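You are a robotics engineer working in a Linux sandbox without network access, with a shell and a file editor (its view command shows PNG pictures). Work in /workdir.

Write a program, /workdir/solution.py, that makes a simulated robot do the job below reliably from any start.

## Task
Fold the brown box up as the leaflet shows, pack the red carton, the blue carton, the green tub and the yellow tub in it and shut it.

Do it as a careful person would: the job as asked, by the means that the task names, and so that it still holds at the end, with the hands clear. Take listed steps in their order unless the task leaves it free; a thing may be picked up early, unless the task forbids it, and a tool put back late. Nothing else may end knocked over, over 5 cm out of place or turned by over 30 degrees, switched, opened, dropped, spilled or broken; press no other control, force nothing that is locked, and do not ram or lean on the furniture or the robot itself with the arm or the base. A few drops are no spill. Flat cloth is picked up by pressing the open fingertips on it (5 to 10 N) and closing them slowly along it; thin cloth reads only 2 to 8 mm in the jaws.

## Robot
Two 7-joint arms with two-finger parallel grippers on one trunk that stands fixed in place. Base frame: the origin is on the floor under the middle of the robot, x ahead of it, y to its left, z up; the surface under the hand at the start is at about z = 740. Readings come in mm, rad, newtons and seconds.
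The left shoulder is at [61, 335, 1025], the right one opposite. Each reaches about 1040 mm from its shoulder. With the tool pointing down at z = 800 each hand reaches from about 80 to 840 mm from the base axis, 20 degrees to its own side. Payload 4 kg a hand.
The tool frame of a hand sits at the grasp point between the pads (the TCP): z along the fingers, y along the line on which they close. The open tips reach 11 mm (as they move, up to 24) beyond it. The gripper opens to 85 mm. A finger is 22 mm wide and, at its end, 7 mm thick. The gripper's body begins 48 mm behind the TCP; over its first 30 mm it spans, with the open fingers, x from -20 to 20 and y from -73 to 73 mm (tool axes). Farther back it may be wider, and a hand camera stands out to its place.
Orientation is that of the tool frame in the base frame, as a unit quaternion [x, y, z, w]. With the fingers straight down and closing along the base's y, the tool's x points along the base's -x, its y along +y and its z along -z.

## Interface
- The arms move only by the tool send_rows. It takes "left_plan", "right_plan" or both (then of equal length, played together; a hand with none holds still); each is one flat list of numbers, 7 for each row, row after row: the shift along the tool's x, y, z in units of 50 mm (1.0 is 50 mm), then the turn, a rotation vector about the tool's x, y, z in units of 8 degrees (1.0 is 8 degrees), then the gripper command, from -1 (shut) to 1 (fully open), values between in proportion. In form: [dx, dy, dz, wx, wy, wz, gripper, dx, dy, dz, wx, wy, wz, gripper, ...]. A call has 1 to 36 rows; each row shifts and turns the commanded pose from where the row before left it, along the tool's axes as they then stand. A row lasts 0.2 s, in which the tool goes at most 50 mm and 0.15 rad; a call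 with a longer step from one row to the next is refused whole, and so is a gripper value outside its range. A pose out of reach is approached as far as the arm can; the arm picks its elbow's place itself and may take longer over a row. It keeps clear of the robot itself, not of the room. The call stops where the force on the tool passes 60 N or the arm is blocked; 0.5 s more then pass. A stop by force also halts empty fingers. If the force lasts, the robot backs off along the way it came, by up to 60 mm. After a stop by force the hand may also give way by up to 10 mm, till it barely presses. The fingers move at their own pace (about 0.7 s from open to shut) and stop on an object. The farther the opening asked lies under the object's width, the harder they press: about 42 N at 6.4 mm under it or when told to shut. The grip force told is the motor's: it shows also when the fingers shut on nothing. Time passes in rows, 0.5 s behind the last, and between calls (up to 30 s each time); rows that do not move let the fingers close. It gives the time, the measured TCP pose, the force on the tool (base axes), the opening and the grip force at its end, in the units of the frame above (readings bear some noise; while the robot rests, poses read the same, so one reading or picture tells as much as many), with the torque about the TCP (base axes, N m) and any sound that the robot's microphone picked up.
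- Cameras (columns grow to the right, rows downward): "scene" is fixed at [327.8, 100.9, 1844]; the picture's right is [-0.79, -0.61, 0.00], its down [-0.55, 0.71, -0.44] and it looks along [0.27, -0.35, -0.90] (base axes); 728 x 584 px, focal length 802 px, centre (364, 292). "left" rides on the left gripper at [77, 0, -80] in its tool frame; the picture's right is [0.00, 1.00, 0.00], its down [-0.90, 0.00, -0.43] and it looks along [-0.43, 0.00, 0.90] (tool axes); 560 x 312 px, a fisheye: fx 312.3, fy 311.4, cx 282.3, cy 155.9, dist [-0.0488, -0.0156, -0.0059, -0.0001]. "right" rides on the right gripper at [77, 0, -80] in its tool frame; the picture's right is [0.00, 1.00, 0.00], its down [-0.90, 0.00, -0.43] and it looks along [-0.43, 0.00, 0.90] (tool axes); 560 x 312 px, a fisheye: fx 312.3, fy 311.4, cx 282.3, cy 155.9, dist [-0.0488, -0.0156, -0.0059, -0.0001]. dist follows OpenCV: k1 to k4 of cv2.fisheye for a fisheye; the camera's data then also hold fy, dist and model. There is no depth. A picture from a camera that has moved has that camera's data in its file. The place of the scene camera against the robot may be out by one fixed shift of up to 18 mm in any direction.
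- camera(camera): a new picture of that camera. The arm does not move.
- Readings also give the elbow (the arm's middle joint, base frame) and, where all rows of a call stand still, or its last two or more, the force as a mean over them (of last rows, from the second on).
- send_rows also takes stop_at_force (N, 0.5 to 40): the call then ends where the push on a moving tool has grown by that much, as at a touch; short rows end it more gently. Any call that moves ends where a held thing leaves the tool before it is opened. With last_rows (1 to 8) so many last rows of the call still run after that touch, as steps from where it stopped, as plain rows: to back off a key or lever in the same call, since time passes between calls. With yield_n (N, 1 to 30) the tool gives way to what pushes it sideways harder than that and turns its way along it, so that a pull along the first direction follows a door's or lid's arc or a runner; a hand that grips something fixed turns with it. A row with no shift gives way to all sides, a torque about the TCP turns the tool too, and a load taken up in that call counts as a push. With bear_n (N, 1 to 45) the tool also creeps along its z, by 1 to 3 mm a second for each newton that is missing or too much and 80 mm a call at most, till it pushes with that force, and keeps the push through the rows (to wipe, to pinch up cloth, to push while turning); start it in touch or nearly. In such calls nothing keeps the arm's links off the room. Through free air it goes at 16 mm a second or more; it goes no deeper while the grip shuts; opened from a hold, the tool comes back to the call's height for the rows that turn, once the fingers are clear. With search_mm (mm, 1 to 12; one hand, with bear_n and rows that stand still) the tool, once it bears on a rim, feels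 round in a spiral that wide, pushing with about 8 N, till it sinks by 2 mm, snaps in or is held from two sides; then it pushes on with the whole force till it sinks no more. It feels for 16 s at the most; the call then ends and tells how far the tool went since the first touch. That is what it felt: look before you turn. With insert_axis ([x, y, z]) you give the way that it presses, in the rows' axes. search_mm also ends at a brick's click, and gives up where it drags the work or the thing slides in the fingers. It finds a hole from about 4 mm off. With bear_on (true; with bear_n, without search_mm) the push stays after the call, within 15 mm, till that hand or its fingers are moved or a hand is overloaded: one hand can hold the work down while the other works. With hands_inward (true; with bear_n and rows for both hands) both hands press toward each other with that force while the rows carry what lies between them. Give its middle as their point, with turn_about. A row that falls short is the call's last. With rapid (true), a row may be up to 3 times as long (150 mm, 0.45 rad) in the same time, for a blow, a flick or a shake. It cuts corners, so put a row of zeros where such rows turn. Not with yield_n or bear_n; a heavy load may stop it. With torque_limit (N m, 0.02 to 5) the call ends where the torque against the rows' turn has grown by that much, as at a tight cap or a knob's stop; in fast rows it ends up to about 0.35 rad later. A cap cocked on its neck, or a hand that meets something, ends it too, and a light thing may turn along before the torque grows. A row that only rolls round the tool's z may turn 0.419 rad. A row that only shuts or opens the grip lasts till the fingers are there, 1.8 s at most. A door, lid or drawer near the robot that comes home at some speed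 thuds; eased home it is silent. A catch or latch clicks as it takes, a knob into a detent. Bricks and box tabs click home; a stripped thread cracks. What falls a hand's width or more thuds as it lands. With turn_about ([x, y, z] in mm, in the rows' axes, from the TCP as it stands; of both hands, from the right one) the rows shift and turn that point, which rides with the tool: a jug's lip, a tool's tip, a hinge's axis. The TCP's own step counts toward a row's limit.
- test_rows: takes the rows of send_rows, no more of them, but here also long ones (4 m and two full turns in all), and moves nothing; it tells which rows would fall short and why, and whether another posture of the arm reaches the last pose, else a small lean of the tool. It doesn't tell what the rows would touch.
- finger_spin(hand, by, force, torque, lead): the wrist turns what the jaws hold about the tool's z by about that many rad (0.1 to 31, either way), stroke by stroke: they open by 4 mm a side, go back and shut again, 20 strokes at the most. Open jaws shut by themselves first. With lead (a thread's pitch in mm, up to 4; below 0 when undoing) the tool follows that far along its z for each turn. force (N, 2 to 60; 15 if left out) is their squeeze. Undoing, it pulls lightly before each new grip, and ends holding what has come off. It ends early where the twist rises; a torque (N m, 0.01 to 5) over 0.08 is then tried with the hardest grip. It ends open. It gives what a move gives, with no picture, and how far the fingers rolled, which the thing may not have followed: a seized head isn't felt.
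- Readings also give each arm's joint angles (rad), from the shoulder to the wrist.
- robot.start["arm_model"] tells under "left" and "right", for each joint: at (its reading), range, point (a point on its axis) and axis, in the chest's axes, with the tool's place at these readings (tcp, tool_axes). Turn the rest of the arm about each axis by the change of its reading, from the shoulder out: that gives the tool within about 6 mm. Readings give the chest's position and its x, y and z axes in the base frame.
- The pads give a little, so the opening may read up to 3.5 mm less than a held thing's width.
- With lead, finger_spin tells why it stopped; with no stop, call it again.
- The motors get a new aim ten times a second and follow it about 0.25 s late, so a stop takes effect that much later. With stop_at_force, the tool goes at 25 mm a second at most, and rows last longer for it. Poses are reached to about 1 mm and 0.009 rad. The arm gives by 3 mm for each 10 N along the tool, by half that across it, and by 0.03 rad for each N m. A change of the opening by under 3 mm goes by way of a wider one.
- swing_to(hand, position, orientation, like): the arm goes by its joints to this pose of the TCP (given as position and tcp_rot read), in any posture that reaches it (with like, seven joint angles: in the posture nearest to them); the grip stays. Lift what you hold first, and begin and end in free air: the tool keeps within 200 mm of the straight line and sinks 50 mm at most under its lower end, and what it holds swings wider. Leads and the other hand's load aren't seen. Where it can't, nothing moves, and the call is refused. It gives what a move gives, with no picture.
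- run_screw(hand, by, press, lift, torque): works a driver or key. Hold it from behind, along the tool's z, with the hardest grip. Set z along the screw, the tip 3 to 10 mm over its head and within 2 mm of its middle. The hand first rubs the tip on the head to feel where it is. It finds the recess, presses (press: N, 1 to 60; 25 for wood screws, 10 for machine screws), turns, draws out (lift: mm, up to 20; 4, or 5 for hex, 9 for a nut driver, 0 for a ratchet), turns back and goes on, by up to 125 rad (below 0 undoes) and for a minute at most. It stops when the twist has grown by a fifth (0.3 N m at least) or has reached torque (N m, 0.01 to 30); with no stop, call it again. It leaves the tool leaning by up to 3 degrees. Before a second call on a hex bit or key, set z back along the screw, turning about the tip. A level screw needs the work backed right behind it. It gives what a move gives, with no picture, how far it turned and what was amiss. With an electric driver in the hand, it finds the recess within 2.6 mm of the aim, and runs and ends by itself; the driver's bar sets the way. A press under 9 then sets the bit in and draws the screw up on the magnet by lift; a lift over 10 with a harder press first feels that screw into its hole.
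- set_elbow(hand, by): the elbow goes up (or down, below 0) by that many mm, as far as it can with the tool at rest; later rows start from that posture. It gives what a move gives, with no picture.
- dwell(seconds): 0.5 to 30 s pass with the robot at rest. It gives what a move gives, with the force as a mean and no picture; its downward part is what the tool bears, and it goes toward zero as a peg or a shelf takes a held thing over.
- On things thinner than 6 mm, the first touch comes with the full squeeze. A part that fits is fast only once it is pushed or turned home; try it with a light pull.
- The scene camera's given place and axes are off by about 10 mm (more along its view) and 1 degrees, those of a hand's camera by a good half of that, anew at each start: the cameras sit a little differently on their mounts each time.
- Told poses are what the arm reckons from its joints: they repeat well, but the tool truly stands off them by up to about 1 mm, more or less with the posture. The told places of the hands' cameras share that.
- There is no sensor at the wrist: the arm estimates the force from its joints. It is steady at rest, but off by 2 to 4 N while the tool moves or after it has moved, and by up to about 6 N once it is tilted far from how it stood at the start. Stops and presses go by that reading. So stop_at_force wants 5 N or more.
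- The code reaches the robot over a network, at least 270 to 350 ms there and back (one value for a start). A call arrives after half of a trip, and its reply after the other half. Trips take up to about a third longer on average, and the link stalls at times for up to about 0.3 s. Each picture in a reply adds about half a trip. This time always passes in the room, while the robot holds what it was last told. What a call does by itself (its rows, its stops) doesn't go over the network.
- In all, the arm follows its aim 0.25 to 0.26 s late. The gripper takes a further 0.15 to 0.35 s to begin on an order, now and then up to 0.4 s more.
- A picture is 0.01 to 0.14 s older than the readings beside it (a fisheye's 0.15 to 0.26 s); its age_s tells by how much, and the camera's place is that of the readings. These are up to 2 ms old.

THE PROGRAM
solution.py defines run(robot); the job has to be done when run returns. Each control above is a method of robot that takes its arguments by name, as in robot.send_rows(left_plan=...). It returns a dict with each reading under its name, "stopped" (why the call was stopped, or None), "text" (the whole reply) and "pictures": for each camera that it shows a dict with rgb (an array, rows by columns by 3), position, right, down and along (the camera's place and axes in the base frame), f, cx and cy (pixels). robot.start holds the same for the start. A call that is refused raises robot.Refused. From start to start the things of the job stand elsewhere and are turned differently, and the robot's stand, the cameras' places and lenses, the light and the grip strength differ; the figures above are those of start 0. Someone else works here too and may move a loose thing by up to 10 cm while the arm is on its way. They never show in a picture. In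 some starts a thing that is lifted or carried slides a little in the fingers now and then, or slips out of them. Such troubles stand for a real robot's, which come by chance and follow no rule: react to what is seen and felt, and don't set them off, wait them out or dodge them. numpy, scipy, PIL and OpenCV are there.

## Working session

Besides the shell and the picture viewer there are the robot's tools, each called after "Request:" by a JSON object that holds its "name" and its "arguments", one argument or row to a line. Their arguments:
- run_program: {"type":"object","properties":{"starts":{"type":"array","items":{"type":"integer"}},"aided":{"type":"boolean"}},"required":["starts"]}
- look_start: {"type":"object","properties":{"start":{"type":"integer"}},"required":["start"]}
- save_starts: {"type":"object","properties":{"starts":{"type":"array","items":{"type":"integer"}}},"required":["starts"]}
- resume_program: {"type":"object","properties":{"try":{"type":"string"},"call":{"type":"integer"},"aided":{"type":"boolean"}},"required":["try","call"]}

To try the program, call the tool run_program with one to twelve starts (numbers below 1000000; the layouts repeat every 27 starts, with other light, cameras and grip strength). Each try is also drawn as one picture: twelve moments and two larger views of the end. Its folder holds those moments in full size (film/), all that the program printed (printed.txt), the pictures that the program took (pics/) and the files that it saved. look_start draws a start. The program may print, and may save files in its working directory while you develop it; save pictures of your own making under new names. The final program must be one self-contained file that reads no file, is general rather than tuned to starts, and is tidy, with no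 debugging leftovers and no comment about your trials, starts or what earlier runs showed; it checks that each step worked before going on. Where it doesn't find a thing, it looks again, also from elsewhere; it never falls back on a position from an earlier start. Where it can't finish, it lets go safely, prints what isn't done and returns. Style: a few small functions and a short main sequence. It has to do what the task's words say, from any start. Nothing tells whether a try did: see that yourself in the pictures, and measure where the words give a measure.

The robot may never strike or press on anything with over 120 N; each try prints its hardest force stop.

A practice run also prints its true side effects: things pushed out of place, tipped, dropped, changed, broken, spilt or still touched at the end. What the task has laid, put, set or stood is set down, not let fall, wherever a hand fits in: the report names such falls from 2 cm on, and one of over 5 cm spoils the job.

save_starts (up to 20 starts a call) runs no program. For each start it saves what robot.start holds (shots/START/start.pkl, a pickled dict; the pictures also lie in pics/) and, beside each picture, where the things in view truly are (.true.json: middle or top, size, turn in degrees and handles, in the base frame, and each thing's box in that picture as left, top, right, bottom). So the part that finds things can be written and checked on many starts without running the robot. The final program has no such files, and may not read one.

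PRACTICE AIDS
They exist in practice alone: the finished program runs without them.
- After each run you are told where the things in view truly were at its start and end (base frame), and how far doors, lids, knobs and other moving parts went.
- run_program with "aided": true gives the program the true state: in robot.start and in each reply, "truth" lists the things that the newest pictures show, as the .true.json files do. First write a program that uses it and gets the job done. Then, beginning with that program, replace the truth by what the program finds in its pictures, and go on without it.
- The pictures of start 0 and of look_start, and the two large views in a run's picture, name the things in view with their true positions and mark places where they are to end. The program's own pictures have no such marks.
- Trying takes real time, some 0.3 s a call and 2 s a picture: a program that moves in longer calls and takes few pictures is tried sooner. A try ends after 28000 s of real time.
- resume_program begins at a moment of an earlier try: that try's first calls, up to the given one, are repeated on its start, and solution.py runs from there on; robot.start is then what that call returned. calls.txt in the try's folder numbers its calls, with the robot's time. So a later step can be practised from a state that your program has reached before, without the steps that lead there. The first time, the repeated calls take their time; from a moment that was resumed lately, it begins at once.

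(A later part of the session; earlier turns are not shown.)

Request:
{"name": "run_program", "arguments": {
  "starts": [0,1,7,13,20,24],
  "aided": true
}}

```text
start 0: the program ran to its end; ended at 246 s after 94 calls; force stops 0; side effects: ox box is still touched; picture: runs/054_start0/film.png
truly, at the start (base frame, mm): brown box middle [587.0, -235.0, 741.0], turned -82.0 degrees; red carton middle [726.0, 82.0, 756.0], turned -54.0 degrees; brown box inside top [589.0, -235.0, 743.0], turned -82.0 degrees; blue carton middle [640.0, -41.0, 756.0], turned 77.0 degrees; green tub middle [454.0, -489.0, 756.0], turned 27.0 degrees; yellow tub middle [631.0, -500.0, 756.0], turned 78.0 degrees; brown box right front ear middle [499.0, -368.0, 741.0], turned to -0.0 degrees (shut 90.0, open 0.0); brown box right side middle [605.0, -353.0, 741.0], turned to 0.0 degrees (shut 90.0, open 0.0); pivot pin middle [707.0, 462.0, 749.0], turned -90.0 degrees; brown box front wall middle [484.0, -250.0, 741.0], turned to -0.0 degrees (shut 90.0, open 0.0); brown box wall top middle [458.0, -254.0, 741.0], turned to -0.0 degrees (shut 90.0, open 0.0); brown box inner wall middle [433.0, -258.0, 741.0], turned to 0.0 degrees (shut 90.0, open 0.0); ball knob middle [715.0, 392.0, 754.0], turned -90.0 degrees; brown box right back ear middle [707.0, -337.0, 741.0], turned to 0.0 degrees (shut 90.0, open 0.0); red lever middle [775.0, 517.0, 756.0], turned -93.0 degrees; brown box back wall middle [690.0, -220.0, 741.0], turned to -0.0 degrees (shut 90.0, open 0.0)
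truly, at the end (base frame, mm): brown box middle [507.0, -151.0, 741.0], turned -88.0 degrees; brown box inside top [509.0, -151.0, 743.0], turned -88.0 degrees; blue carton middle [659.0, -620.0, 756.0], turned 65.0 degrees; green tub middle [454.0, -489.0, 756.0], turned 27.0 degrees; yellow tub middle [631.0, -500.0, 756.0], turned 78.0 degrees; brown box left side middle [504.0, -56.0, 764.0], turned to 93.8 degrees (shut 90.0, open 0.0); brown box left back ear middle [600.0, -36.0, 765.0], turned to -43.7 degrees (shut 90.0, open 0.0); brown box left front ear middle [405.0, -39.0, 765.0], turned to -43.6 degrees (shut 90.0, open 0.0); brown box back wall middle [611.0, -148.0, 741.0], turned to 0.2 degrees (shut 90.0, open 0.0); brown box front wall middle [403.0, -154.0, 742.0], turned to 0.2 degrees (shut 90.0, open 0.0); brown box wall top middle [377.0, -154.0, 742.0], turned to 0.0 degrees (shut 90.0, open 0.0); brown box right side middle [509.0, -246.0, 764.0], turned to 93.9 degrees (shut 90.0, open 0.0); brown box inner wall middle [351.0, -155.0, 742.0], turned to 0.0 degrees (shut 90.0, open 0.0); brown box right back ear middle [606.0, -261.0, 765.0], turned to -43.7 degrees (shut 90.0, open 0.0); brown box right front ear middle [411.0, -268.0, 765.0], turned to -43.7 degrees (shut 90.0, open 0.0); brown box lid middle [710.0, -146.0, 742.0], turned to -0.2 degrees (shut 90.0, open 0.0)
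truly, parts that move: brown box right front ear turns from 90 (shut) to 0 (open) degrees: -0 at the start, -78.9 to -0 on the way, -43.7 at the end; brown box right side turns from 90 (shut) to 0 (open) degrees: 0 at the start, 0 to 161.4 on the way, 93.9 at the end; brown box front wall turns from 90 (shut) to 0 (open) degrees: -0 at the start, -0 to 0.2 on the way, 0.2 at the end; brown box wall top turns from 90 (shut) to 0 (open) degrees: -0 at the start, -0 to -0 on the way, 0 at the end; brown box inner wall turns from 90 (shut) to 0 (open) degrees: 0 at the start, 0 to 0 on the way, 0 at the end; brown box right back ear turns from 90 (shut) to 0 (open) degrees: 0 at the start, -78.9 to 0.2 on the way, -43.7 at the end; brown box back wall turns from 90 (shut) to 0 (open) degrees: -0 at the start, -0 to 0.3 on the way, 0.2 at the end; brown box left side turns from 90 (shut) to 0 (open) degrees: 0 at the start, 0 to 161.3 on the way, 93.8 at the end
  7] 
#40 t=86.0 put_aside>carry er[ 0  1 -8] 
#42 pic right put_aside>close_look>look>see
   blue carton [ 659.8 -621. ] yaw 66 miss 1.2 err [ 0.8 -1. ] 1 tilt 0
=== place_blank from call 42 t=89.1 cpu=2
#44 pic right place_blank>survey>look>see
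   fit 1.00 box 586.5,-236.7,-81.4 err -0.5,-1.7,0.6
#46 t=101.5 place_blank>drag>travel el[-2 -2  2] 
#50 pic right place_blank>survey>look>see
   fit 0.99 box 511.3,-161.8,-85.4 err -0.7,-1.8,-0.4
#56 pic right place_blank>survey>look>see
   fit 0.99 box 504.3,-151.6,-88.1 err -0.7,-1.6,-0.1
=== calibrate left from call 57 t=140.9 cpu=2
#59 pic left calibrate>look>see
#61 pic left calibrate>look>see
#63 pic left calibrate>look>see
   fit 0.99 box 505.5,-150.0,-87.7 err 0.5,-0.0,0.3
   mount [3.12, -1.01, -0.61, -0.47, 1.06, -0.64] [0.12999999523162842, 0.05000000074505806]
=== fold_side left from call 63 t=151.5 cpu=3
#67 t=164.9 fold_side>hold stopped in row 6 (right hand): touch
#68 t=166.9 fold_side>hold>bear Fr[-11  -3  43] 
#69 t=169.0 fold_side>hold>bear Fr[-3  0 40] 
#70 t=170.8 fold_side>look>travel Fr[-3  0 40] 
#71 pic left fold_side>look>see
   fit 1.00 box 506.7,-148.9,-87.6 err 1.7,1.1,0.4
#72 t=173.8 fold_side>crease>travel Fr[-3  0 40] 
#73 t=175.2 fold_side>crease Fr[-3  0 40] 
#74 t=183.3 fold_side>crease Fl[-2 12  1] Fr[-3  0 40] 
#75 t=191.3 fold_side>crease Fl[-6  8 28] Fr[-3 -1 41] 
#76 t=197.9 fold_side>crease Fr[-3 -1 42] 
#77 t=199.5 fold_side>look>travel Fr[-3 -1 42] 
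#78 pic left fold_side>look>see
   fit 1.00 box 507.5,-149.5,-87.9 err 1.5,1.5,0.1 ls=92/94 lfe=-42/-44 lbe=-43/-44
=== fold_side right from call 78 t=199.5 cpu=3
#79 t=202.3 fold_side>hold>let_go>lift_off er[ -4  -1 -22] 
#83 t=210.3 fold_side>hold stopped in row 6 (left hand): touch
#84 t=212.3 fold_side>hold>bear Fl[-10  11  42] 
#85 t=214.3 fold_side>hold>bear Fl[-2  2 40] 
#86 t=216.9 fold_side>look>travel Fl[-3  2 41] 
#87 pic right fold_side>look>see
   fit 0.99 box 504.6,-153.5,-88.4 err -1.4,-2.5,-0.4 ls=92/94 lfe=-42/-44 lbe=-43/-44 rs=4/0 rfe=-2/0
#88 t=219.2 fold_side>crease>travel Fl[-3  2 41] 
#89 t=221.4 fold_side>crease Fl[-2  2 41] 
#90 t=229.4 fold_side>crease Fl[-3  2 41] Fr[ -1 -10   0] 
#91 t=237.4 fold_side>crease Fl[-2  2 40] Fr[-7 -2 31] 
#92 t=243.5 fold_side>crease Fl[-3  2 40] 
#93 t=245.2 fold_side>look>travel Fl[-3  2 40] 
#94 pic right fold_side>look>see
   fit 1.00 box 505.1,-153.1,-88.3 err -1.9,-2.1,-0.3 ls=92/94 lfe=-42/-44 lbe=-43/-44 rs=92/94 rfe=-43/-44 rbe=-41/-44
end t= 245.2 calls 94

start 1: the program ran to its end; ended at 1333 s after 393 calls; force stops 0; side effects: ox box is still touched; picture: runs/054_start1/film.png
truly, at the start (base frame, mm): brown box middle [641.0, -179.0, 741.0], turned 122.0 degrees; red carton middle [507.0, 16.0, 756.0], turned 166.0 degrees; brown box inside top [640.0, -180.0, 743.0], turned 122.0 degrees; blue carton middle [426.0, -79.0, 756.0], turned 149.0 degrees; green tub middle [395.0, -467.0, 756.0], turned -100.0 degrees; yellow tub middle [584.0, -537.0, 756.0], turned -159.0 degrees; brown box right side middle [579.0, -78.0, 741.0], turned to 0.0 degrees (shut 90.0, open 0.0); brown box right back ear middle [491.0, -132.0, 741.0], turned to 0.0 degrees (shut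 90.0, open 0.0); brown box right front ear middle [670.0, -22.0, 741.0], turned to -0.0 degrees (shut 90.0, open 0.0); brown box left lid wing middle [524.0, -380.0, 741.0], turned to 0.0 degrees (shut 90.0, open 0.0); brown box back wall middle [553.0, -234.0, 741.0], turned to -0.0 degrees (shut 90.0, open 0.0); brown box front wall middle [730.0, -124.0, 741.0], turned to -0.0 degrees (shut 90.0, open 0.0); brown box right lid wing middle [409.0, -195.0, 741.0], turned to 0.0 degrees (shut 90.0, open 0.0); brown box lid flap middle [388.0, -336.0, 741.0], turned to 0.0 degrees (shut 90.0, open 0.0); brown box wall top middle [752.0, -110.0, 741.0], turned to -0.0 degrees (shut 90.0, open 0.0); brown box inner wall middle [774.0, -97.0, 741.0], turned to 0.0 degrees (shut 90.0, open 0.0)
truly, at the end (base frame, mm): brown box middle [462.0, -148.0, 741.0], turned -91.0 degrees; red carton middle [521.0, -640.0, 756.0], turned 146.0 degrees; blue carton middle [702.0, -500.0, 756.0], turned 166.0 degrees; green tub middle [642.0, -641.0, 756.0], turned -83.0 degrees; yellow tub middle [584.0, -537.0, 756.0], turned -159.0 degrees; brown box left side middle [463.0, -53.0, 764.0], turned to 93.9 degrees (shut 90.0, open 0.0); brown box left back ear middle [560.0, -37.0, 765.0], turned to -43.7 degrees (shut 90.0, open 0.0); brown box left front ear middle [364.0, -32.0, 765.0], turned to -43.7 degrees (shut 90.0, open 0.0); brown box front wall middle [357.0, -146.0, 742.0], turned to 0.2 degrees (shut 90.0, open 0.0); brown box back wall middle [566.0, -149.0, 741.0], turned to 0.3 degrees (shut 90.0, open 0.0); brown box wall top middle [331.0, -146.0, 742.0], turned to -0.0 degrees (shut 90.0, open 0.0); brown box right side middle [460.0, -243.0, 764.0], turned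 to 94.1 degrees (shut 90.0, open 0.0); brown box inner wall middle [306.0, -145.0, 742.0], turned to -0.0 degrees (shut 90.0, open 0.0); brown box right back ear middle [556.0, -262.0, 765.0], turned to -43.8 degrees (shut 90.0, open 0.0); brown box right front ear middle [361.0, -261.0, 765.0], turned to -43.8 degrees (shut 90.0, open 0.0); brown box lid middle [665.0, -151.0, 742.0], turned to -0.2 degrees (shut 90.0, open 0.0)
truly, parts that move: brown box right side turns from 90 (shut) to 0 (open) degrees: 0 at the start, 0 to 161.6 on the way, 94.1 at the end; brown box right back ear turns from 90 (shut) to 0 (open) degrees: 0 at the start, -78.8 to 0.7 on the way, -43.8 at the end; brown box right front ear turns from 90 (shut) to 0 (open) degrees: -0 at the start, -78.9 to 0.1 on the way, -43.8 at the end; brown box left lid wing turns from 90 (shut) to 0 (open) degrees: 0 at the start, 0 to 0.6 on the way, 0.6 at the end; brown box back wall turns from 90 (shut) to 0 (open) degrees: -0 at the start, -0 to 0.3 on the way, 0.3 at the end; brown box front wall turns from 90 (shut) to 0 (open) degrees: -0 at the start, -0 to 0.2 on the way, 0.2 at the end; brown box right lid wing turns from 90 (shut) to 0 (open) degrees: 0 at the start, 0 to 0.5 on the way, 0.5 at the end; brown box lid flap turns from 90 (shut) to 0 (open) degrees: 0 at the start, 0 to 0.5 on the way, 0.4 at the end
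place_blank>survey>look>see
   fit 0.99 box 489.3,-124.5,252.0 err -0.7,1.5,-0.0
#337 pic right place_blank>survey>look>see
   fit 1.00 box 486.4,-126.1,253.2 err -1.6,0.9,0.2
#343 pic right place_blank>survey>look>see
   fit 0.96 box 478.4,-130.6,257.7 err -1.6,0.4,-0.3
#349 pic right place_blank>survey>look>see
   fit 0.98 box 463.6,-140.3,265.7 err -1.4,0.7,-0.3
#355 pic right place_blank>survey>look>see
   fit 0.99 box 457.7,-146.2,269.1 err -2.3,-0.2,0.1
=== calibrate left from call 356 t=1229.0 cpu=7
#358 pic left calibrate>look>see
#360 pic left calibrate>look>see
#362 pic left calibrate>look>see
   fit 0.98 box 459.6,-147.6,269.4 err -0.4,-1.6,0.4
   mount [3.73, -0.39, -1.81, 0.24, 0.45, 0.0] [0.11999999731779099, 0.07000000029802322]
=== fold_side left from call 362 t=1239.8 cpu=8
#366 t=1252.3 fold_side>hold stopped in row 6 (right hand): touch
#367 t=1254.3 fold_side>hold>bear Fr[-5 -4 42] 
#368 t=1256.4 fold_side>hold>bear Fr[-1 -1 41] 
#369 t=1258.4 fold_side>look>travel Fr[-2 -1 43] 
#370 pic left fold_side>look>see
   fit 1.00 box 459.9,-146.3,269.4 err -0.1,-0.3,0.4 ls=2/0 lfe=1/0
#371 t=1261.6 fold_side>crease>travel Fr[-2 -1 42] 
#372 t=1263.0 fold_side>crease Fr[-2 -1 43] 
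#373 t=1271.1 fold_side>crease Fl[-1 13  2] Fr[-2 -2 43] 
#374 t=1279.2 fold_side>crease Fl[-9 10 29] Fr[ 0 -2 42] 
#375 t=1285.0 fold_side>crease Fr[-1 -2 43] 
#376 t=1286.6 fold_side>look>travel Fr[ 0 -2 43] 
#377 pic left fold_side>look>see
   fit 0.99 box 460.6,-147.6,269.2 err -0.4,-0.6,0.2 ls=93/94 lfe=-43/-44 lbe=-43/-44
=== fold_side right from call 377 t=1286.6 cpu=8
#378 t=1290.3 fold_side>hold>let_go>lift_off er[ -2  -1 -20] 
#382 t=1298.3 fold_side>hold stopped in row 7 (left hand): touch
#383 t=1300.4 fold_side>hold>bear Fl[-10  12  44] 
#384 t=1302.4 fold_side>hold>bear Fl[-3  0 39] 
#385 t=1304.4 fold_side>look>travel Fl[-4  1 41] 
#386 pic right fold_side>look>see
   fit 0.99 box 459.1,-149.0,268.8 err -1.9,-1.0,-0.2 ls=93/94 lfe=-43/-44 lbe=-43/-44 rs=7/0 rfe=8/0 rbe=-2/1
#387 t=1306.7 fold_side>crease>travel Fl[-4  1 42] 
#388 t=1308.2 fold_side>crease Fl[-6  1 42] 
#389 t=1316.3 fold_side>crease Fl[-5  2 42] Fr[  1 -15   2] 
#390 t=1324.3 fold_side>crease Fl[-4  3 42] Fr[-8 -5 36] 
#391 t=1330.2 fold_side>crease Fl[-3  2 41] 
#392 t=1331.8 fold_side>look>travel Fl[-3  1 42] 
#393 pic right fold_side>look>see
   fit 0.99 box 460.1,-147.2,268.7 err -1.9,0.8,-0.3 ls=93/94 lfe=-43/-44 lbe=-43/-44 rs=93/94 rfe=-43/-44 rbe=-41/-44
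end t= 1331.8 calls 393

start 7: the program ran to its end; ended at 223 s after 88 calls; force stops 0; side effects: ox box is still touched; picture: runs/054_start7/film.png
truly, at the start (base frame, mm): brown box middle [475.0, -253.0, 741.0], turned -70.0 degrees; red carton middle [609.0, 52.0, 756.0], turned -59.0 degrees; brown box inside top [476.0, -252.0, 743.0], turned -70.0 degrees; blue carton middle [408.0, 12.0, 756.0], turned 131.0 degrees; green tub middle [485.0, -487.0, 756.0], turned -94.0 degrees; yellow tub middle [708.0, -405.0, 756.0], turned 173.0 degrees; brown box right side middle [514.0, -365.0, 741.0], turned to 0.0 degrees (shut 90.0, open 0.0); brown box right front ear middle [414.0, -401.0, 741.0], turned to -0.0 degrees (shut 90.0, open 0.0); brown box right back ear middle [612.0, -330.0, 741.0], turned to 0.0 degrees (shut 90.0, open 0.0); brown box left side middle [435.0, -140.0, 741.0], turned to 0.0 degrees (shut 90.0, open 0.0); brown box left front ear middle [334.0, -176.0, 741.0], turned to -0.0 degrees (shut 90.0, open 0.0); brown box left back ear middle [532.0, -106.0, 741.0], turned to 0.0 degrees (shut 90.0, open 0.0); brown box front wall middle [376.0, -288.0, 741.0], turned to -0.0 degrees (shut 90.0, open 0.0); brown box wall top middle [352.0, -296.0, 741.0], turned to -0.0 degrees (shut 90.0, open 0.0); brown box inner wall middle [328.0, -305.0, 741.0], turned to 0.0 degrees (shut 90.0, open 0.0); brown box back wall middle [573.0, -218.0, 741.0], turned to -0.0 degrees (shut 90.0, open 0.0)
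truly, at the end (base frame, mm): brown box middle [456.0, -165.0, 741.0], turned -85.0 degrees; red carton middle [600.0, -440.0, 756.0], turned -101.0 degrees; brown box inside top [458.0, -165.0, 743.0], turned -85.0 degrees; blue carton middle [580.0, -559.0, 756.0], turned 67.0 degrees; green tub middle [485.0, -487.0, 756.0], turned -94.0 degrees; yellow tub middle [708.0, -405.0, 756.0], turned 173.0 degrees; brown box left side middle [447.0, -71.0, 764.0], turned to 93.9 degrees (shut 90.0, open 0.0); brown box left front ear middle [347.0, -60.0, 765.0], turned to -43.7 degrees (shut 90.0, open 0.0); brown box left back ear middle [542.0, -44.0, 765.0], turned to -43.7 degrees (shut 90.0, open 0.0); brown box front wall middle [352.0, -175.0, 742.0], turned to 0.1 degrees (shut 90.0, open 0.0); brown box back wall middle [560.0, -156.0, 742.0], turned to 0.3 degrees (shut 90.0, open 0.0); brown box wall top middle [327.0, -178.0, 742.0], turned to -0.0 degrees (shut 90.0, open 0.0); brown box right side middle [465.0, -260.0, 764.0], turned to 94.2 degrees (shut 90.0, open 0.0); brown box inner wall middle [301.0, -180.0, 742.0], turned to -0.0 degrees (shut 90.0, open 0.0); brown box right back ear middle [563.0, -268.0, 765.0], turned to -43.9 degrees (shut 90.0, open 0.0); brown box right front ear middle [369.0, -289.0, 765.0], turned to -43.8 degrees (shut 90.0, open 0.0)
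truly, parts that move: brown box right side turns from 90 (shut) to 0 (open) degrees: 0 at the start, 0 to 161.6 on the way, 94.2 at the end; brown box right front ear turns from 90 (shut) to 0 (open) degrees: -0 at the start, -78.9 to -0 on the way, -43.8 at the end; brown box right back ear turns from 90 (shut) to 0 (open) degrees: 0 at the start, -78.9 to 0.2 on the way, -43.9 at the end; brown box left side turns from 90 (shut) to 0 (open) degrees: 0 at the start, 0 to 161.3 on the way, 93.9 at the end; brown box left front ear turns from 90 (shut) to 0 (open) degrees: -0 at the start, -78.9 to -0 on the way, -43.7 at the end; brown box left back ear turns from 90 (shut) to 0 (open) degrees: 0 at the start, -78.9 to 0.1 on the way, -43.7 at the end; brown box front wall turns from 90 (shut) to 0 (open) degrees: -0 at the start, -0 to 0.1 on the way, 0.1 at the end; brown box wall top turns from 90 (shut) to 0 (open) degrees: -0 at the start, -0 to -0 on the way, -0 at the end
from call 31 t=67.3 cpu=2
#33 pic right put_aside>close_look>look>see
   blue carton [408.8  11.9] yaw 131 miss 1.4 err [ 0.8 -0.1] -0 tilt 0
#42 pic right put_aside>close_look>look>see
   blue carton [ 580.3 -558. ] yaw 66 miss 1.3 err [0.3 1. ] -1 tilt 0
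=== place_blank from call 42 t=91.3 cpu=2
#44 pic right place_blank>survey>look>see
   fit 0.99 box 474.5,-250.9,-70.9 err -0.5,2.1,-0.9
#46 t=102.9 place_blank>drag>travel el[-2  0 -3] 
#50 pic right place_blank>survey>look>see
   fit 0.97 box 454.9,-162.3,-85.1 err 0.9,1.7,-0.1
=== calibrate left from call 51 t=121.3 cpu=2
#53 pic left calibrate>look>see
#55 pic left calibrate>look>see
#57 pic left calibrate>look>see
   fit 0.98 box 452.4,-163.8,-84.6 err -1.6,0.2,0.4
   mount [1.16, 2.23, 6.12, -0.02, -0.07, -0.04] [0.14000000059604645, 0.07000000029802322]
=== fold_side left from call 57 t=131.7 cpu=2
#61 t=144.2 fold_side>hold stopped in row 6 (right hand): touch
#62 t=146.3 fold_side>hold>bear Fr[-6 -2 41] 
#63 t=148.3 fold_side>hold>bear Fr[-2  0 40] 
#64 t=150.3 fold_side>look>travel Fr[-2  0 40] 
#65 pic left fold_side>look>see
   fit 0.99 box 451.8,-163.7,-84.6 err -2.2,0.3,0.4 lfe=-2/0 lbe=4/0
#66 t=153.4 fold_side>crease>travel Fr[-3  0 42] 
#67 t=154.8 fold_side>crease Fr[-3  0 42] 
#68 t=162.8 fold_side>crease Fl[-2 11  2] Fr[-2 -2 42] 
#69 t=170.8 fold_side>crease Fl[-6 12 28] Fr[-1 -1 41] 
#70 t=176.7 fold_side>crease Fr[-2 -2 42] 
#71 t=178.3 fold_side>look>travel Fr[-2 -2 42] 
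#72 pic left fold_side>look>see
   fit 0.99 box 452.5,-164.2,-84.7 err -2.5,0.8,0.3 ls=92/94 lfe=-44/-44 lbe=-41/-44
=== fold_side right from call 72 t=178.3 cpu=3
#73 t=181.2 fold_side>hold>let_go>lift_off er[ -3   0 -19] 
#77 t=189.0 fold_side>hold stopped in row 6 (left hand): touch
#78 t=191.0 fold_side>hold>bear Fl[-10  10  42] 
#79 t=193.0 fold_side>hold>bear Fl[-2  2 40] 
#80 t=195.5 fold_side>look>travel Fl[-3  1 43] 
#81 pic right fold_side>look>see
   fit 0.98 box 455.7,-165.1,-85.4 err -0.3,0.9,-0.4 ls=92/94 lfe=-44/-44 lbe=-41/-44 rbe=2/0
#82 t=197.8 fold_side>crease>travel Fl[-3  1 43] 
#83 t=199.2 fold_side>crease Fl[-2  1 42] 
#84 t=207.2 fold_side>crease Fl[-2  3 42] Fr[  2 -12   1] 
#85 t=215.2 fold_side>crease Fl[-3  2 41] Fr[-8 -5 37] 
#86 t=221.0 fold_side>crease Fl[-4  3 43] 
#87 t=222.7 fold_side>look>travel Fl[-3  2 43] 
#88 pic right fold_side>look>see
   fit 0.96 box 456.4,-164.6,-85.2 err 0.4,0.4,-0.2 ls=92/94 lfe=-44/-44 lbe=-41/-44 rs=92/94 rfe=-43/-44 rbe=-41/-44
end t= 222.7 calls 88

start 13: the program ran to its end; ended at 250 s after 94 calls; force stops 0; side effects: ox box is still touched; picture: runs/054_start13/film.png
truly, at the start (base frame, mm): brown box middle [621.0, -264.0, 741.0], turned -93.0 degrees; red carton middle [691.0, -34.0, 756.0], turned 167.0 degrees; brown box inside top [622.0, -264.0, 743.0], turned -93.0 degrees; blue carton middle [588.0, -19.0, 756.0], turned 18.0 degrees; green tub middle [559.0, -490.0, 756.0], turned 29.0 degrees; yellow tub middle [650.0, -481.0, 756.0], turned -139.0 degrees; brown box right front ear middle [508.0, -377.0, 741.0], turned to -0.0 degrees (shut 90.0, open 0.0); brown box left front ear middle [520.0, -140.0, 741.0], turned to -0.0 degrees (shut 90.0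, open 0.0); brown box right side middle [615.0, -383.0, 741.0], turned to 0.0 degrees (shut 90.0, open 0.0); brown box wall top middle [491.0, -257.0, 741.0], turned to -0.0 degrees (shut 90.0, open 0.0); brown box inner wall middle [465.0, -256.0, 741.0], turned to 0.0 degrees (shut 90.0, open 0.0); brown box front wall middle [517.0, -259.0, 741.0], turned to -0.0 degrees (shut 90.0, open 0.0); brown box left side middle [627.0, -145.0, 741.0], turned to 0.0 degrees (shut 90.0, open 0.0); brown box right back ear middle [718.0, -388.0, 741.0], turned to 0.0 degrees (shut 90.0, open 0.0); brown box left back ear middle [731.0, -151.0, 741.0], turned to 0.0 degrees (shut 90.0, open 0.0); brown box back wall middle [725.0, -270.0, 741.0], turned to -0.0 degrees (shut 90.0, open 0.0)
truly, at the end (base frame, mm): brown box middle [507.0, -153.0, 741.0], turned -89.0 degrees; brown box inside top [509.0, -153.0, 743.0], turned -89.0 degrees; blue carton middle [639.0, -600.0, 756.0], turned -24.0 degrees; green tub middle [559.0, -490.0, 756.0], turned 29.0 degrees; yellow tub middle [650.0, -481.0, 756.0], turned -139.0 degrees; brown box left side middle [506.0, -58.0, 764.0], turned to 93.7 degrees (shut 90.0, open 0.0); brown box left front ear middle [406.0, -39.0, 765.0], turned to -43.6 degrees (shut 90.0, open 0.0); brown box left back ear middle [602.0, -39.0, 765.0], turned to -43.6 degrees (shut 90.0, open 0.0); brown box front wall middle [403.0, -154.0, 742.0], turned to 0.1 degrees (shut 90.0, open 0.0); brown box back wall middle [611.0, -152.0, 741.0], turned to 0.2 degrees (shut 90.0, open 0.0); brown box wall top middle [377.0, -155.0, 742.0], turned to -0.0 degrees (shut 90.0, open 0.0); brown box right side middle [508.0, -248.0, 764.0], turned to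 94.0 degrees (shut 90.0, open 0.0); brown box inner wall middle [351.0, -155.0, 742.0], turned to -0.0 degrees (shut 90.0, open 0.0); brown box right back ear middle [605.0, -264.0, 765.0], turned to -43.8 degrees (shut 90.0, open 0.0); brown box right front ear middle [410.0, -269.0, 765.0], turned to -43.7 degrees (shut 90.0, open 0.0); brown box lid middle [710.0, -150.0, 742.0], turned to -0.2 degrees (shut 90.0, open 0.0)
truly, parts that move: brown box right front ear turns from 90 (shut) to 0 (open) degrees: -0 at the start, -78.9 to 0.3 on the way, -43.7 at the end; brown box left front ear turns from 90 (shut) to 0 (open) degrees: -0 at the start, -78.9 to 0.5 on the way, -43.6 at the end; brown box right side turns from 90 (shut) to 0 (open) degrees: 0 at the start, 0 to 161.5 on the way, 94 at the end; brown box wall top turns from 90 (shut) to 0 (open) degrees: -0 at the start, -0 to -0 on the way, -0 at the end; brown box inner wall turns from 90 (shut) to 0 (open) degrees: 0 at the start, 0 to 0 on the way, -0 at the end; brown box front wall turns from 90 (shut) to 0 (open) degrees: -0 at the start, -0 to 0.1 on the way, 0.1 at the end; brown box left side turns from 90 (shut) to 0 (open) degrees: 0 at the start, 0 to 161.2 on the way, 93.7 at the end; brown box right back ear turns from 90 (shut) to 0 (open) degrees: 0 at the start, -78.9 to 0.2 on the way, -43.8 at the end
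k>see
   blue carton [588.7 -17.7] yaw 18 miss 1.1 err [0.7 1.3] -0 tilt 0
#42 pic right put_aside>close_look>look>see
   blue carton [ 640.2 -599.5] yaw -25 miss 1.2 err [1.2 0.5] -1 tilt 0
=== place_blank from call 42 t=93.6 cpu=2
#44 pic right place_blank>survey>look>see
   fit 1.00 box 620.9,-262.7,-93.3 err -0.1,1.3,-0.3
#50 pic right place_blank>survey>look>see
   fit 0.99 box 526.8,-162.5,-88.8 err 0.8,1.5,-0.8
#56 pic right place_blank>survey>look>see
   fit 0.99 box 505.8,-150.4,-89.4 err 0.8,1.6,-0.4
=== calibrate left from call 57 t=146.2 cpu=2
#59 pic left calibrate>look>see
#61 pic left calibrate>look>see
#63 pic left calibrate>look>see
   fit 0.98 box 504.1,-150.7,-88.8 err -0.9,1.3,0.2
   mount [2.16, -2.15, -1.42, -0.15, 0.31, -0.12] [0.12999999523162842, 0.07000000029802322]
=== fold_side left from call 63 t=156.8 cpu=3
#67 t=169.6 fold_side>hold stopped in row 6 (right hand): touch
#68 t=171.6 fold_side>hold>bear Fr[-12  -4  43] 
#69 t=173.7 fold_side>hold>bear Fr[-2  2 41] 
#70 t=176.4 fold_side>look>travel Fr[-2  2 41] 
#71 pic left fold_side>look>see
   fit 0.98 box 504.3,-149.8,-88.8 err -0.7,1.2,0.2 ls=3/0 lfe=2/0
#72 t=178.7 fold_side>crease>travel Fr[-3  2 42] 
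#73 t=180.2 fold_side>crease Fr[-2  2 41] 
#74 t=188.2 fold_side>crease Fl[-2 12 -1] Fr[-2  1 42] 
#75 t=196.3 fold_side>crease Fl[-10  10  27] Fr[-1  1 41] 
#76 t=202.2 fold_side>crease Fr[-2  0 42] 
#77 t=203.8 fold_side>look>travel Fr[-2  1 42] 
#78 pic left fold_side>look>see
   fit 1.00 box 504.8,-150.8,-89.0 err -1.2,2.2,0.0 ls=92/94 lfe=-44/-44 lbe=-42/-44
=== fold_side right from call 78 t=203.8 cpu=3
#79 t=206.9 fold_side>hold>let_go>lift_off er[ -5  -1 -21] 
#83 t=214.8 fold_side>hold stopped in row 6 (left hand): touch
#84 t=216.9 fold_side>hold>bear Fl[-13  13  42] 
#85 t=218.9 fold_side>hold>bear Fl[-4  2 40] 
#86 t=221.5 fold_side>look>travel Fl[-4  3 41] 
#87 pic right fold_side>look>see
   fit 0.99 box 506.2,-153.6,-89.7 err 0.2,0.4,-0.7 ls=92/94 lfe=-44/-44 lbe=-42/-44 rs=5/0 rfe=7/0 rbe=1/0
#88 t=224.0 fold_side>crease>travel Fl[-4  3 42] 
#89 t=225.6 fold_side>crease Fl[-4  3 42] 
#90 t=233.7 fold_side>crease Fl[-3  3 42] Fr[ -1 -12   1] 
#91 t=241.7 fold_side>crease Fl[-2  2 41] Fr[-10  -6  34] 
#92 t=247.8 fold_side>crease Fl[-2  3 42] 
#93 t=249.5 fold_side>look>travel Fl[-3  3 42] 
#94 pic right fold_side>look>see
   fit 0.99 box 507.2,-152.6,-89.7 err 0.2,0.4,-0.7 ls=92/94 lfe=-44/-44 lbe=-42/-44 rs=93/94 rfe=-44/-44 rbe=-41/-44
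end t= 249.5 calls 94

start 20: the program ran to its end; ended at 1258 s after 371 calls; force stops 0; side effects: none; picture: runs/054_start20/film.png
truly, at the start (base frame, mm): brown box middle [595.0, -339.0, 741.0], turned 22.0 degrees; red carton middle [360.0, -88.0, 756.0], turned 77.0 degrees; brown box inside top [594.0, -337.0, 743.0], turned 22.0 degrees; blue carton middle [450.0, 30.0, 756.0], turned -13.0 degrees; green tub middle [413.0, -490.0, 756.0], turned -164.0 degrees; yellow tub middle [556.0, -616.0, 756.0], turned -27.0 degrees; brown box left front ear middle [523.0, -482.0, 741.0], turned to -0.0 degrees (shut 90.0, open 0.0); brown box inner wall middle [652.0, -484.0, 741.0], turned to 0.0 degrees (shut 90.0, open 0.0); brown box wall top middle [643.0, -460.0, 741.0], turned to -0.0 degrees (shut 90.0, open 0.0); brown box front wall middle [633.0, -436.0, 741.0], turned to -0.0 degrees (shut 90.0, open 0.0); brown box left side middle [484.0, -382.0, 741.0], turned to 0.0 degrees (shut 90.0, open 0.0); brown box lid flap middle [486.0, -62.0, 741.0], turned to 0.0 degrees (shut 90.0, open 0.0); brown box left lid wing middle [418.0, -187.0, 741.0], turned to 0.0 degrees (shut 90.0, open 0.0); brown box lid middle [521.0, -150.0, 741.0], turned to 0.0 degrees (shut 90.0, open 0.0); brown box left back ear middle [446.0, -286.0, 741.0], turned to 0.0 degrees (shut 90.0, open 0.0); brown box right front ear middle [745.0, -394.0, 741.0], turned to -0.0 degrees (shut 90.0, open 0.0)
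truly, at the end (base frame, mm): brown box middle [541.0, -285.0, 741.0], turned -6.0 degrees; red carton middle [660.0, -559.0, 756.0], turned -20.0 degrees; brown box inside top [542.0, -283.0, 743.0], turned -6.0 degrees; blue carton middle [521.0, -740.0, 756.0], turned -42.0 degrees; green tub middle [661.0, -681.0, 756.0], turned -148.0 degrees; yellow tub middle [556.0, -616.0, 756.0], turned -27.0 degrees; brown box inner wall middle [524.0, -439.0, 742.0], turned to -0.0 degrees (shut 90.0, open 0.0); brown box wall top middle [527.0, -414.0, 742.0], turned to -0.0 degrees (shut 90.0, open 0.0); brown box front wall middle [530.0, -388.0, 742.0], turned to 0.0 degrees (shut 90.0, open 0.0); brown box left front ear middle [411.0, -377.0, 742.0], turned to 0.0 degrees (shut 90.0, open 0.0); ball knob middle [615.0, 342.0, 754.0], turned -90.0 degrees; brown box right front ear middle [648.0, -404.0, 742.0], turned to -0.0 degrees (shut 90.0, open 0.0); pivot pin middle [607.0, 412.0, 749.0], turned -90.0 degrees; brown box left side middle [423.0, -271.0, 742.0], turned to 0.2 degrees (shut 90.0, open 0.0); brown box lid flap middle [575.0, 11.0, 742.0], turned to 0.3 degrees (shut 90.0, open 0.0); brown box right side middle [660.0, -298.0, 742.0], turned to 0.4 degrees (shut 90.0, open 0.0)
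truly, parts that move: brown box left front ear turns from 90 (shut) to 0 (open) degrees: -0 at the start, -0 to -0 on the way, 0 at the end; brown box inner wall turns from 90 (shut) to 0 (open) degrees: 0 at the start, 0 to 0 on the way, -0 at the end; brown box wall top turns from 90 (shut) to 0 (open) degrees: -0 at the start, -0 to -0 on the way, -0 at the end; brown box front wall turns from 90 (shut) to 0 (open) degrees: -0 at the start, -0 to 0.2 on the way, 0 at the end; brown box left side turns from 90 (shut) to 0 (open) degrees: 0 at the start, 0 to 0.2 on the way, 0.2 at the end; brown box lid flap turns from 90 (shut) to 0 (open) degrees: 0 at the start, 0 to 0.4 on the way, 0.3 at the end; brown box left lid wing turns from 90 (shut) to 0 (open) degrees: 0 at the start, 0 to 0.4 on the way, 0.3 at the end; brown box lid turns from 90 (shut) to 0 (open) degrees: 0 at the start, 0 to 0 on the way, 0 at the end
0.6,0.1
#245 pic right place_blank>survey>look>see
   fit 0.99 box 544.1,-284.0,-5.0 err 1.1,1.0,0.0
#251 pic right place_blank>survey>look>see
   fit 1.00 box 543.6,-284.7,-5.1 err 0.6,0.3,-0.1
#253 t=834.7 place_blank>drag>travel el[-3  0 -2] 
#257 pic right place_blank>survey>look>see
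   fit 1.00 box 542.9,-285.0,-5.2 err -0.1,0.0,-0.2
#263 pic right place_blank>survey>look>see
   fit 0.99 box 543.3,-284.8,-5.3 err 0.3,0.2,-0.3
#269 pic right place_blank>survey>look>see
   fit 0.97 box 542.9,-284.9,-5.4 err 0.9,0.1,-0.4
#275 pic right place_blank>survey>look>see
   fit 0.99 box 543.2,-284.7,-5.5 err 0.2,0.3,0.5
#281 pic right place_blank>survey>look>see
   fit 0.98 box 543.0,-284.8,-5.6 err 1.0,0.2,0.4
place_blank : the blank does not follow the fingers
#287 t=963.5 stand_back>stand_back>swing  [0.161, 0.319, -0.068, 1.56, 0.024, 1.267, -1.805]
#290 t=970.4 stand_back>stand_back>swing  [-0.375, 0.37, 0.017, 1.487, -0.005, 1.285, -1.182]
#293 pic right survey>look>see
   fit 0.99 box 542.7,-284.2,-5.7 err 0.7,0.8,0.3
#295 pic right place_blank>survey>look>see
   fit 1.00 box 542.7,-284.3,-5.7 err 0.7,0.7,0.3
#301 pic right place_blank>survey>look>see
   fit 1.00 box 543.1,-284.1,-5.7 err 1.1,0.9,0.3
#307 pic right place_blank>survey>look>see
   fit 1.00 box 543.2,-284.7,-5.8 err 0.2,0.3,0.2
#313 pic right place_blank>survey>look>see
   fit 0.98 box 543.0,-284.5,-5.8 err -0.0,0.5,0.2
#319 pic right place_blank>survey>look>see
   fit 0.98 box 543.6,-284.4,-5.8 err 0.6,0.6,0.2
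#325 pic right place_blank>survey>look>see
   fit 0.98 box 543.2,-284.6,-5.9 err 0.2,0.4,0.1
#331 pic right place_blank>survey>look>see
   fit 0.98 box 542.7,-284.4,-6.0 err 0.7,0.6,0.0
#337 pic right place_blank>survey>look>see
   fit 0.98 box 543.1,-284.4,-6.1 err 0.1,0.6,-0.1
#343 pic right place_blank>survey>look>see
   fit 1.00 box 543.2,-284.2,-6.1 err 0.2,0.8,-0.1
#349 pic right place_blank>survey>look>see
   fit 1.00 box 542.8,-284.0,-6.2 err 0.8,1.0,-0.2
#355 pic right place_blank>survey>look>see
   fit 0.98 box 542.3,-284.2,-6.3 err 0.3,0.8,-0.3
#361 pic right place_blank>survey>look>see
   fit 0.99 box 542.1,-284.3,-6.3 err 0.1,0.7,-0.3
place_blank : the blank does not follow the fingers
Not finished: place_blank  failed 4 times; the steps after it are not done.
#367 t=1249.6 stand_back>stand_back>swing  [0.168, 0.314, -0.051, 1.566, 0.012, 1.262, -1.791]
#370 t=1256.6 stand_back>stand_back>swing  [-0.374, 0.368, 0.019, 1.487, -0.005, 1.285, -1.175]
end t= 1257.6 calls 371

start 24: the program ran to its end; ended at 243 s after 94 calls; force stops 0; side effects: ox box is still touched; picture: runs/054_start24/film.png
truly, at the start (base frame, mm): brown box middle [532.0, -256.0, 741.0], turned -70.0 degrees; red carton middle [542.0, 70.0, 756.0], turned -172.0 degrees; brown box inside top [533.0, -256.0, 743.0], turned -70.0 degrees; blue carton middle [533.0, -17.0, 756.0], turned 80.0 degrees; green tub middle [554.0, -465.0, 756.0], turned -19.0 degrees; yellow tub middle [434.0, -546.0, 756.0], turned 141.0 degrees; pivot pin middle [657.0, 462.0, 749.0], turned -90.0 degrees; ball knob middle [665.0, 392.0, 754.0], turned -90.0 degrees; red lever middle [725.0, 517.0, 756.0], turned -93.0 degrees; brown box right front ear middle [473.0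, -405.0, 741.0], turned to -0.0 degrees (shut 90.0, open 0.0); steel ram middle [820.0, 548.0, 792.0], turned -90.0 degrees; finger guard middle [820.0, 496.0, 774.0], turned -90.0 degrees; brown box right side middle [573.0, -368.0, 741.0], turned to 0.0 degrees (shut 90.0, open 0.0); brown box inner wall middle [386.0, -311.0, 741.0], turned to 0.0 degrees (shut 90.0, open 0.0); brown box wall top middle [410.0, -302.0, 741.0], turned to -0.0 degrees (shut 90.0, open 0.0); brown box front wall middle [434.0, -293.0, 741.0], turned to -0.0 degrees (shut 90.0, open 0.0)
truly, at the end (base frame, mm): brown box middle [459.0, -154.0, 741.0], turned -88.0 degrees; red carton middle [561.0, -581.0, 756.0], turned 63.0 degrees; brown box inside top [461.0, -154.0, 743.0], turned -88.0 degrees; blue carton middle [660.0, -522.0, 756.0], turned 73.0 degrees; green tub middle [554.0, -465.0, 756.0], turned -19.0 degrees; yellow tub middle [434.0, -546.0, 756.0], turned 141.0 degrees; brown box left side middle [456.0, -59.0, 764.0], turned to 94.0 degrees (shut 90.0, open 0.0); brown box left back ear middle [552.0, -38.0, 765.0], turned to -43.8 degrees (shut 90.0, open 0.0); brown box left front ear middle [357.0, -42.0, 765.0], turned to -43.7 degrees (shut 90.0, open 0.0); brown box back wall middle [563.0, -151.0, 741.0], turned to 0.2 degrees (shut 90.0, open 0.0); brown box front wall middle [355.0, -157.0, 742.0], turned to 0.1 degrees (shut 90.0, open 0.0); brown box wall top middle [329.0, -158.0, 742.0], turned to -0.0 degrees (shut 90.0, open 0.0); brown box right side middle [462.0, -248.0, 764.0], turned to 94.1 degrees (shut 90.0, open 0.0); brown box inner wall middle [304.0, -158.0, 742.0], turned to -0.0 degrees (shut 90.0, open 0.0); brown box right back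 ear middle [559.0, -263.0, 765.0], turned to -43.8 degrees (shut 90.0, open 0.0); brown box right front ear middle [364.0, -271.0, 765.0], turned to -43.8 degrees (shut 90.0, open 0.0)
truly, parts that move: brown box right front ear turns from 90 (shut) to 0 (open) degrees: -0 at the start, -78.9 to -0 on the way, -43.8 at the end; brown box right side turns from 90 (shut) to 0 (open) degrees: 0 at the start, 0 to 161.6 on the way, 94.1 at the end; brown box inner wall turns from 90 (shut) to 0 (open) degrees: 0 at the start, 0 to 0 on the way, -0 at the end; brown box wall top turns from 90 (shut) to 0 (open) degrees: -0 at the start, -0 to -0 on the way, -0 at the end; brown box front wall turns from 90 (shut) to 0 (open) degrees: -0 at the start, -0 to 0.1 on the way, 0.1 at the end; brown box right back ear turns from 90 (shut) to 0 (open) degrees: 0 at the start, -78.9 to 0.2 on the way, -43.8 at the end; brown box back wall turns from 90 (shut) to 0 (open) degrees: -0 at the start, -0 to 0.3 on the way, 0.2 at the end; brown box left front ear turns from 90 (shut) to 0 (open) degrees: -0 at the start, -78.8 to 0.3 on the way, -43.7 at the end
lose_look>look>see
   blue carton [531.6 -17.6] yaw 79 miss 1.2 err [-1.4 -0.6] -1 tilt 0
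#42 pic right put_aside>close_look>look>see
   blue carton [ 659.4 -521.1] yaw 73 miss 1.3 err [-0.6  0.9] -0 tilt 0
=== place_blank from call 42 t=87.9 cpu=2
#44 pic right place_blank>survey>look>see
   fit 1.00 box 530.3,-255.9,-69.6 err -1.7,0.1,0.4
#50 pic right place_blank>survey>look>see
   fit 0.98 box 464.0,-170.5,-82.6 err -1.0,0.5,-0.6
#56 pic right place_blank>survey>look>see
   fit 0.97 box 455.9,-152.1,-88.2 err -1.1,0.9,-0.2
=== calibrate left from call 57 t=139.1 cpu=2
#59 pic left calibrate>look>see
#61 pic left calibrate>look>see
#63 pic left calibrate>look>see
   fit 0.99 box 457.3,-153.6,-87.4 err 0.3,-0.6,0.6
   mount [0.11, -0.95, 6.31, -0.36, 0.36, 0.02] [0.17000000178813934, 0.05999999865889549]
=== fold_side left from call 63 t=149.9 cpu=3
#67 t=162.5 fold_side>hold stopped in row 6 (right hand): touch
#68 t=164.5 fold_side>hold>bear Fr[-7 -4 42] 
#69 t=166.6 fold_side>hold>bear Fr[-1  0 40] 
#70 t=169.2 fold_side>look>travel Fr[-1  0 42] 
#71 pic left fold_side>look>see
   fit 0.96 box 458.4,-152.5,-87.3 err 1.4,0.5,0.7 ls=2/0 lbe=1/0
#72 t=171.6 fold_side>crease>travel Fr[-2  1 42] 
#73 t=173.0 fold_side>crease Fr[-1  1 41] 
#74 t=181.1 fold_side>crease Fl[-1 13 -1] Fr[-2  1 41] 
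#75 t=189.2 fold_side>crease Fl[-8 12 27] Fr[-2 -1 42] 
#76 t=195.2 fold_side>crease Fr[-2 -1 42] 
#77 t=196.8 fold_side>look>travel Fr[-2  0 42] 
#78 pic left fold_side>look>see
   fit 0.98 box 459.2,-153.5,-87.6 err 1.2,0.5,0.4 ls=93/94 lfe=-44/-44 lbe=-42/-44
=== fold_side right from call 78 t=196.8 cpu=3
#79 t=199.8 fold_side>hold>let_go>lift_off er[ -2  -1 -19] 
#83 t=207.8 fold_side>hold stopped in row 7 (left hand): touch
#84 t=209.9 fold_side>hold>bear Fl[-10  10  42] 
#85 t=211.9 fold_side>hold>bear Fl[-3  2 40] 
#86 t=214.0 fold_side>look>travel Fl[-3  2 41] 
#87 pic right fold_side>look>see
   fit 0.97 box 456.1,-154.4,-88.6 err -2.9,-0.4,-0.6 ls=93/94 lfe=-44/-44 lbe=-42/-44 rs=2/0 rfe=-2/0
#88 t=217.2 fold_side>crease>travel Fl[-3  2 40] 
#89 t=218.6 fold_side>crease Fl[-3  2 41] 
#90 t=226.7 fold_side>crease Fl[-3  4 41] Fr[  0 -15   0] 
#91 t=234.8 fold_side>crease Fl[-2  3 41] Fr[-6 -4 32] 
#92 t=240.6 fold_side>crease Fl[-3  3 42] 
#93 t=242.3 fold_side>look>travel Fl[-3  3 42] 
#94 pic right fold_side>look>see
   fit 0.95 box 457.5,-153.9,-88.5 err -1.5,0.1,-0.5 ls=93/94 lfe=-44/-44 lbe=-42/-44 rs=92/94 rfe=-44/-44 rbe=-42/-44
end t= 242.3 calls 94
```

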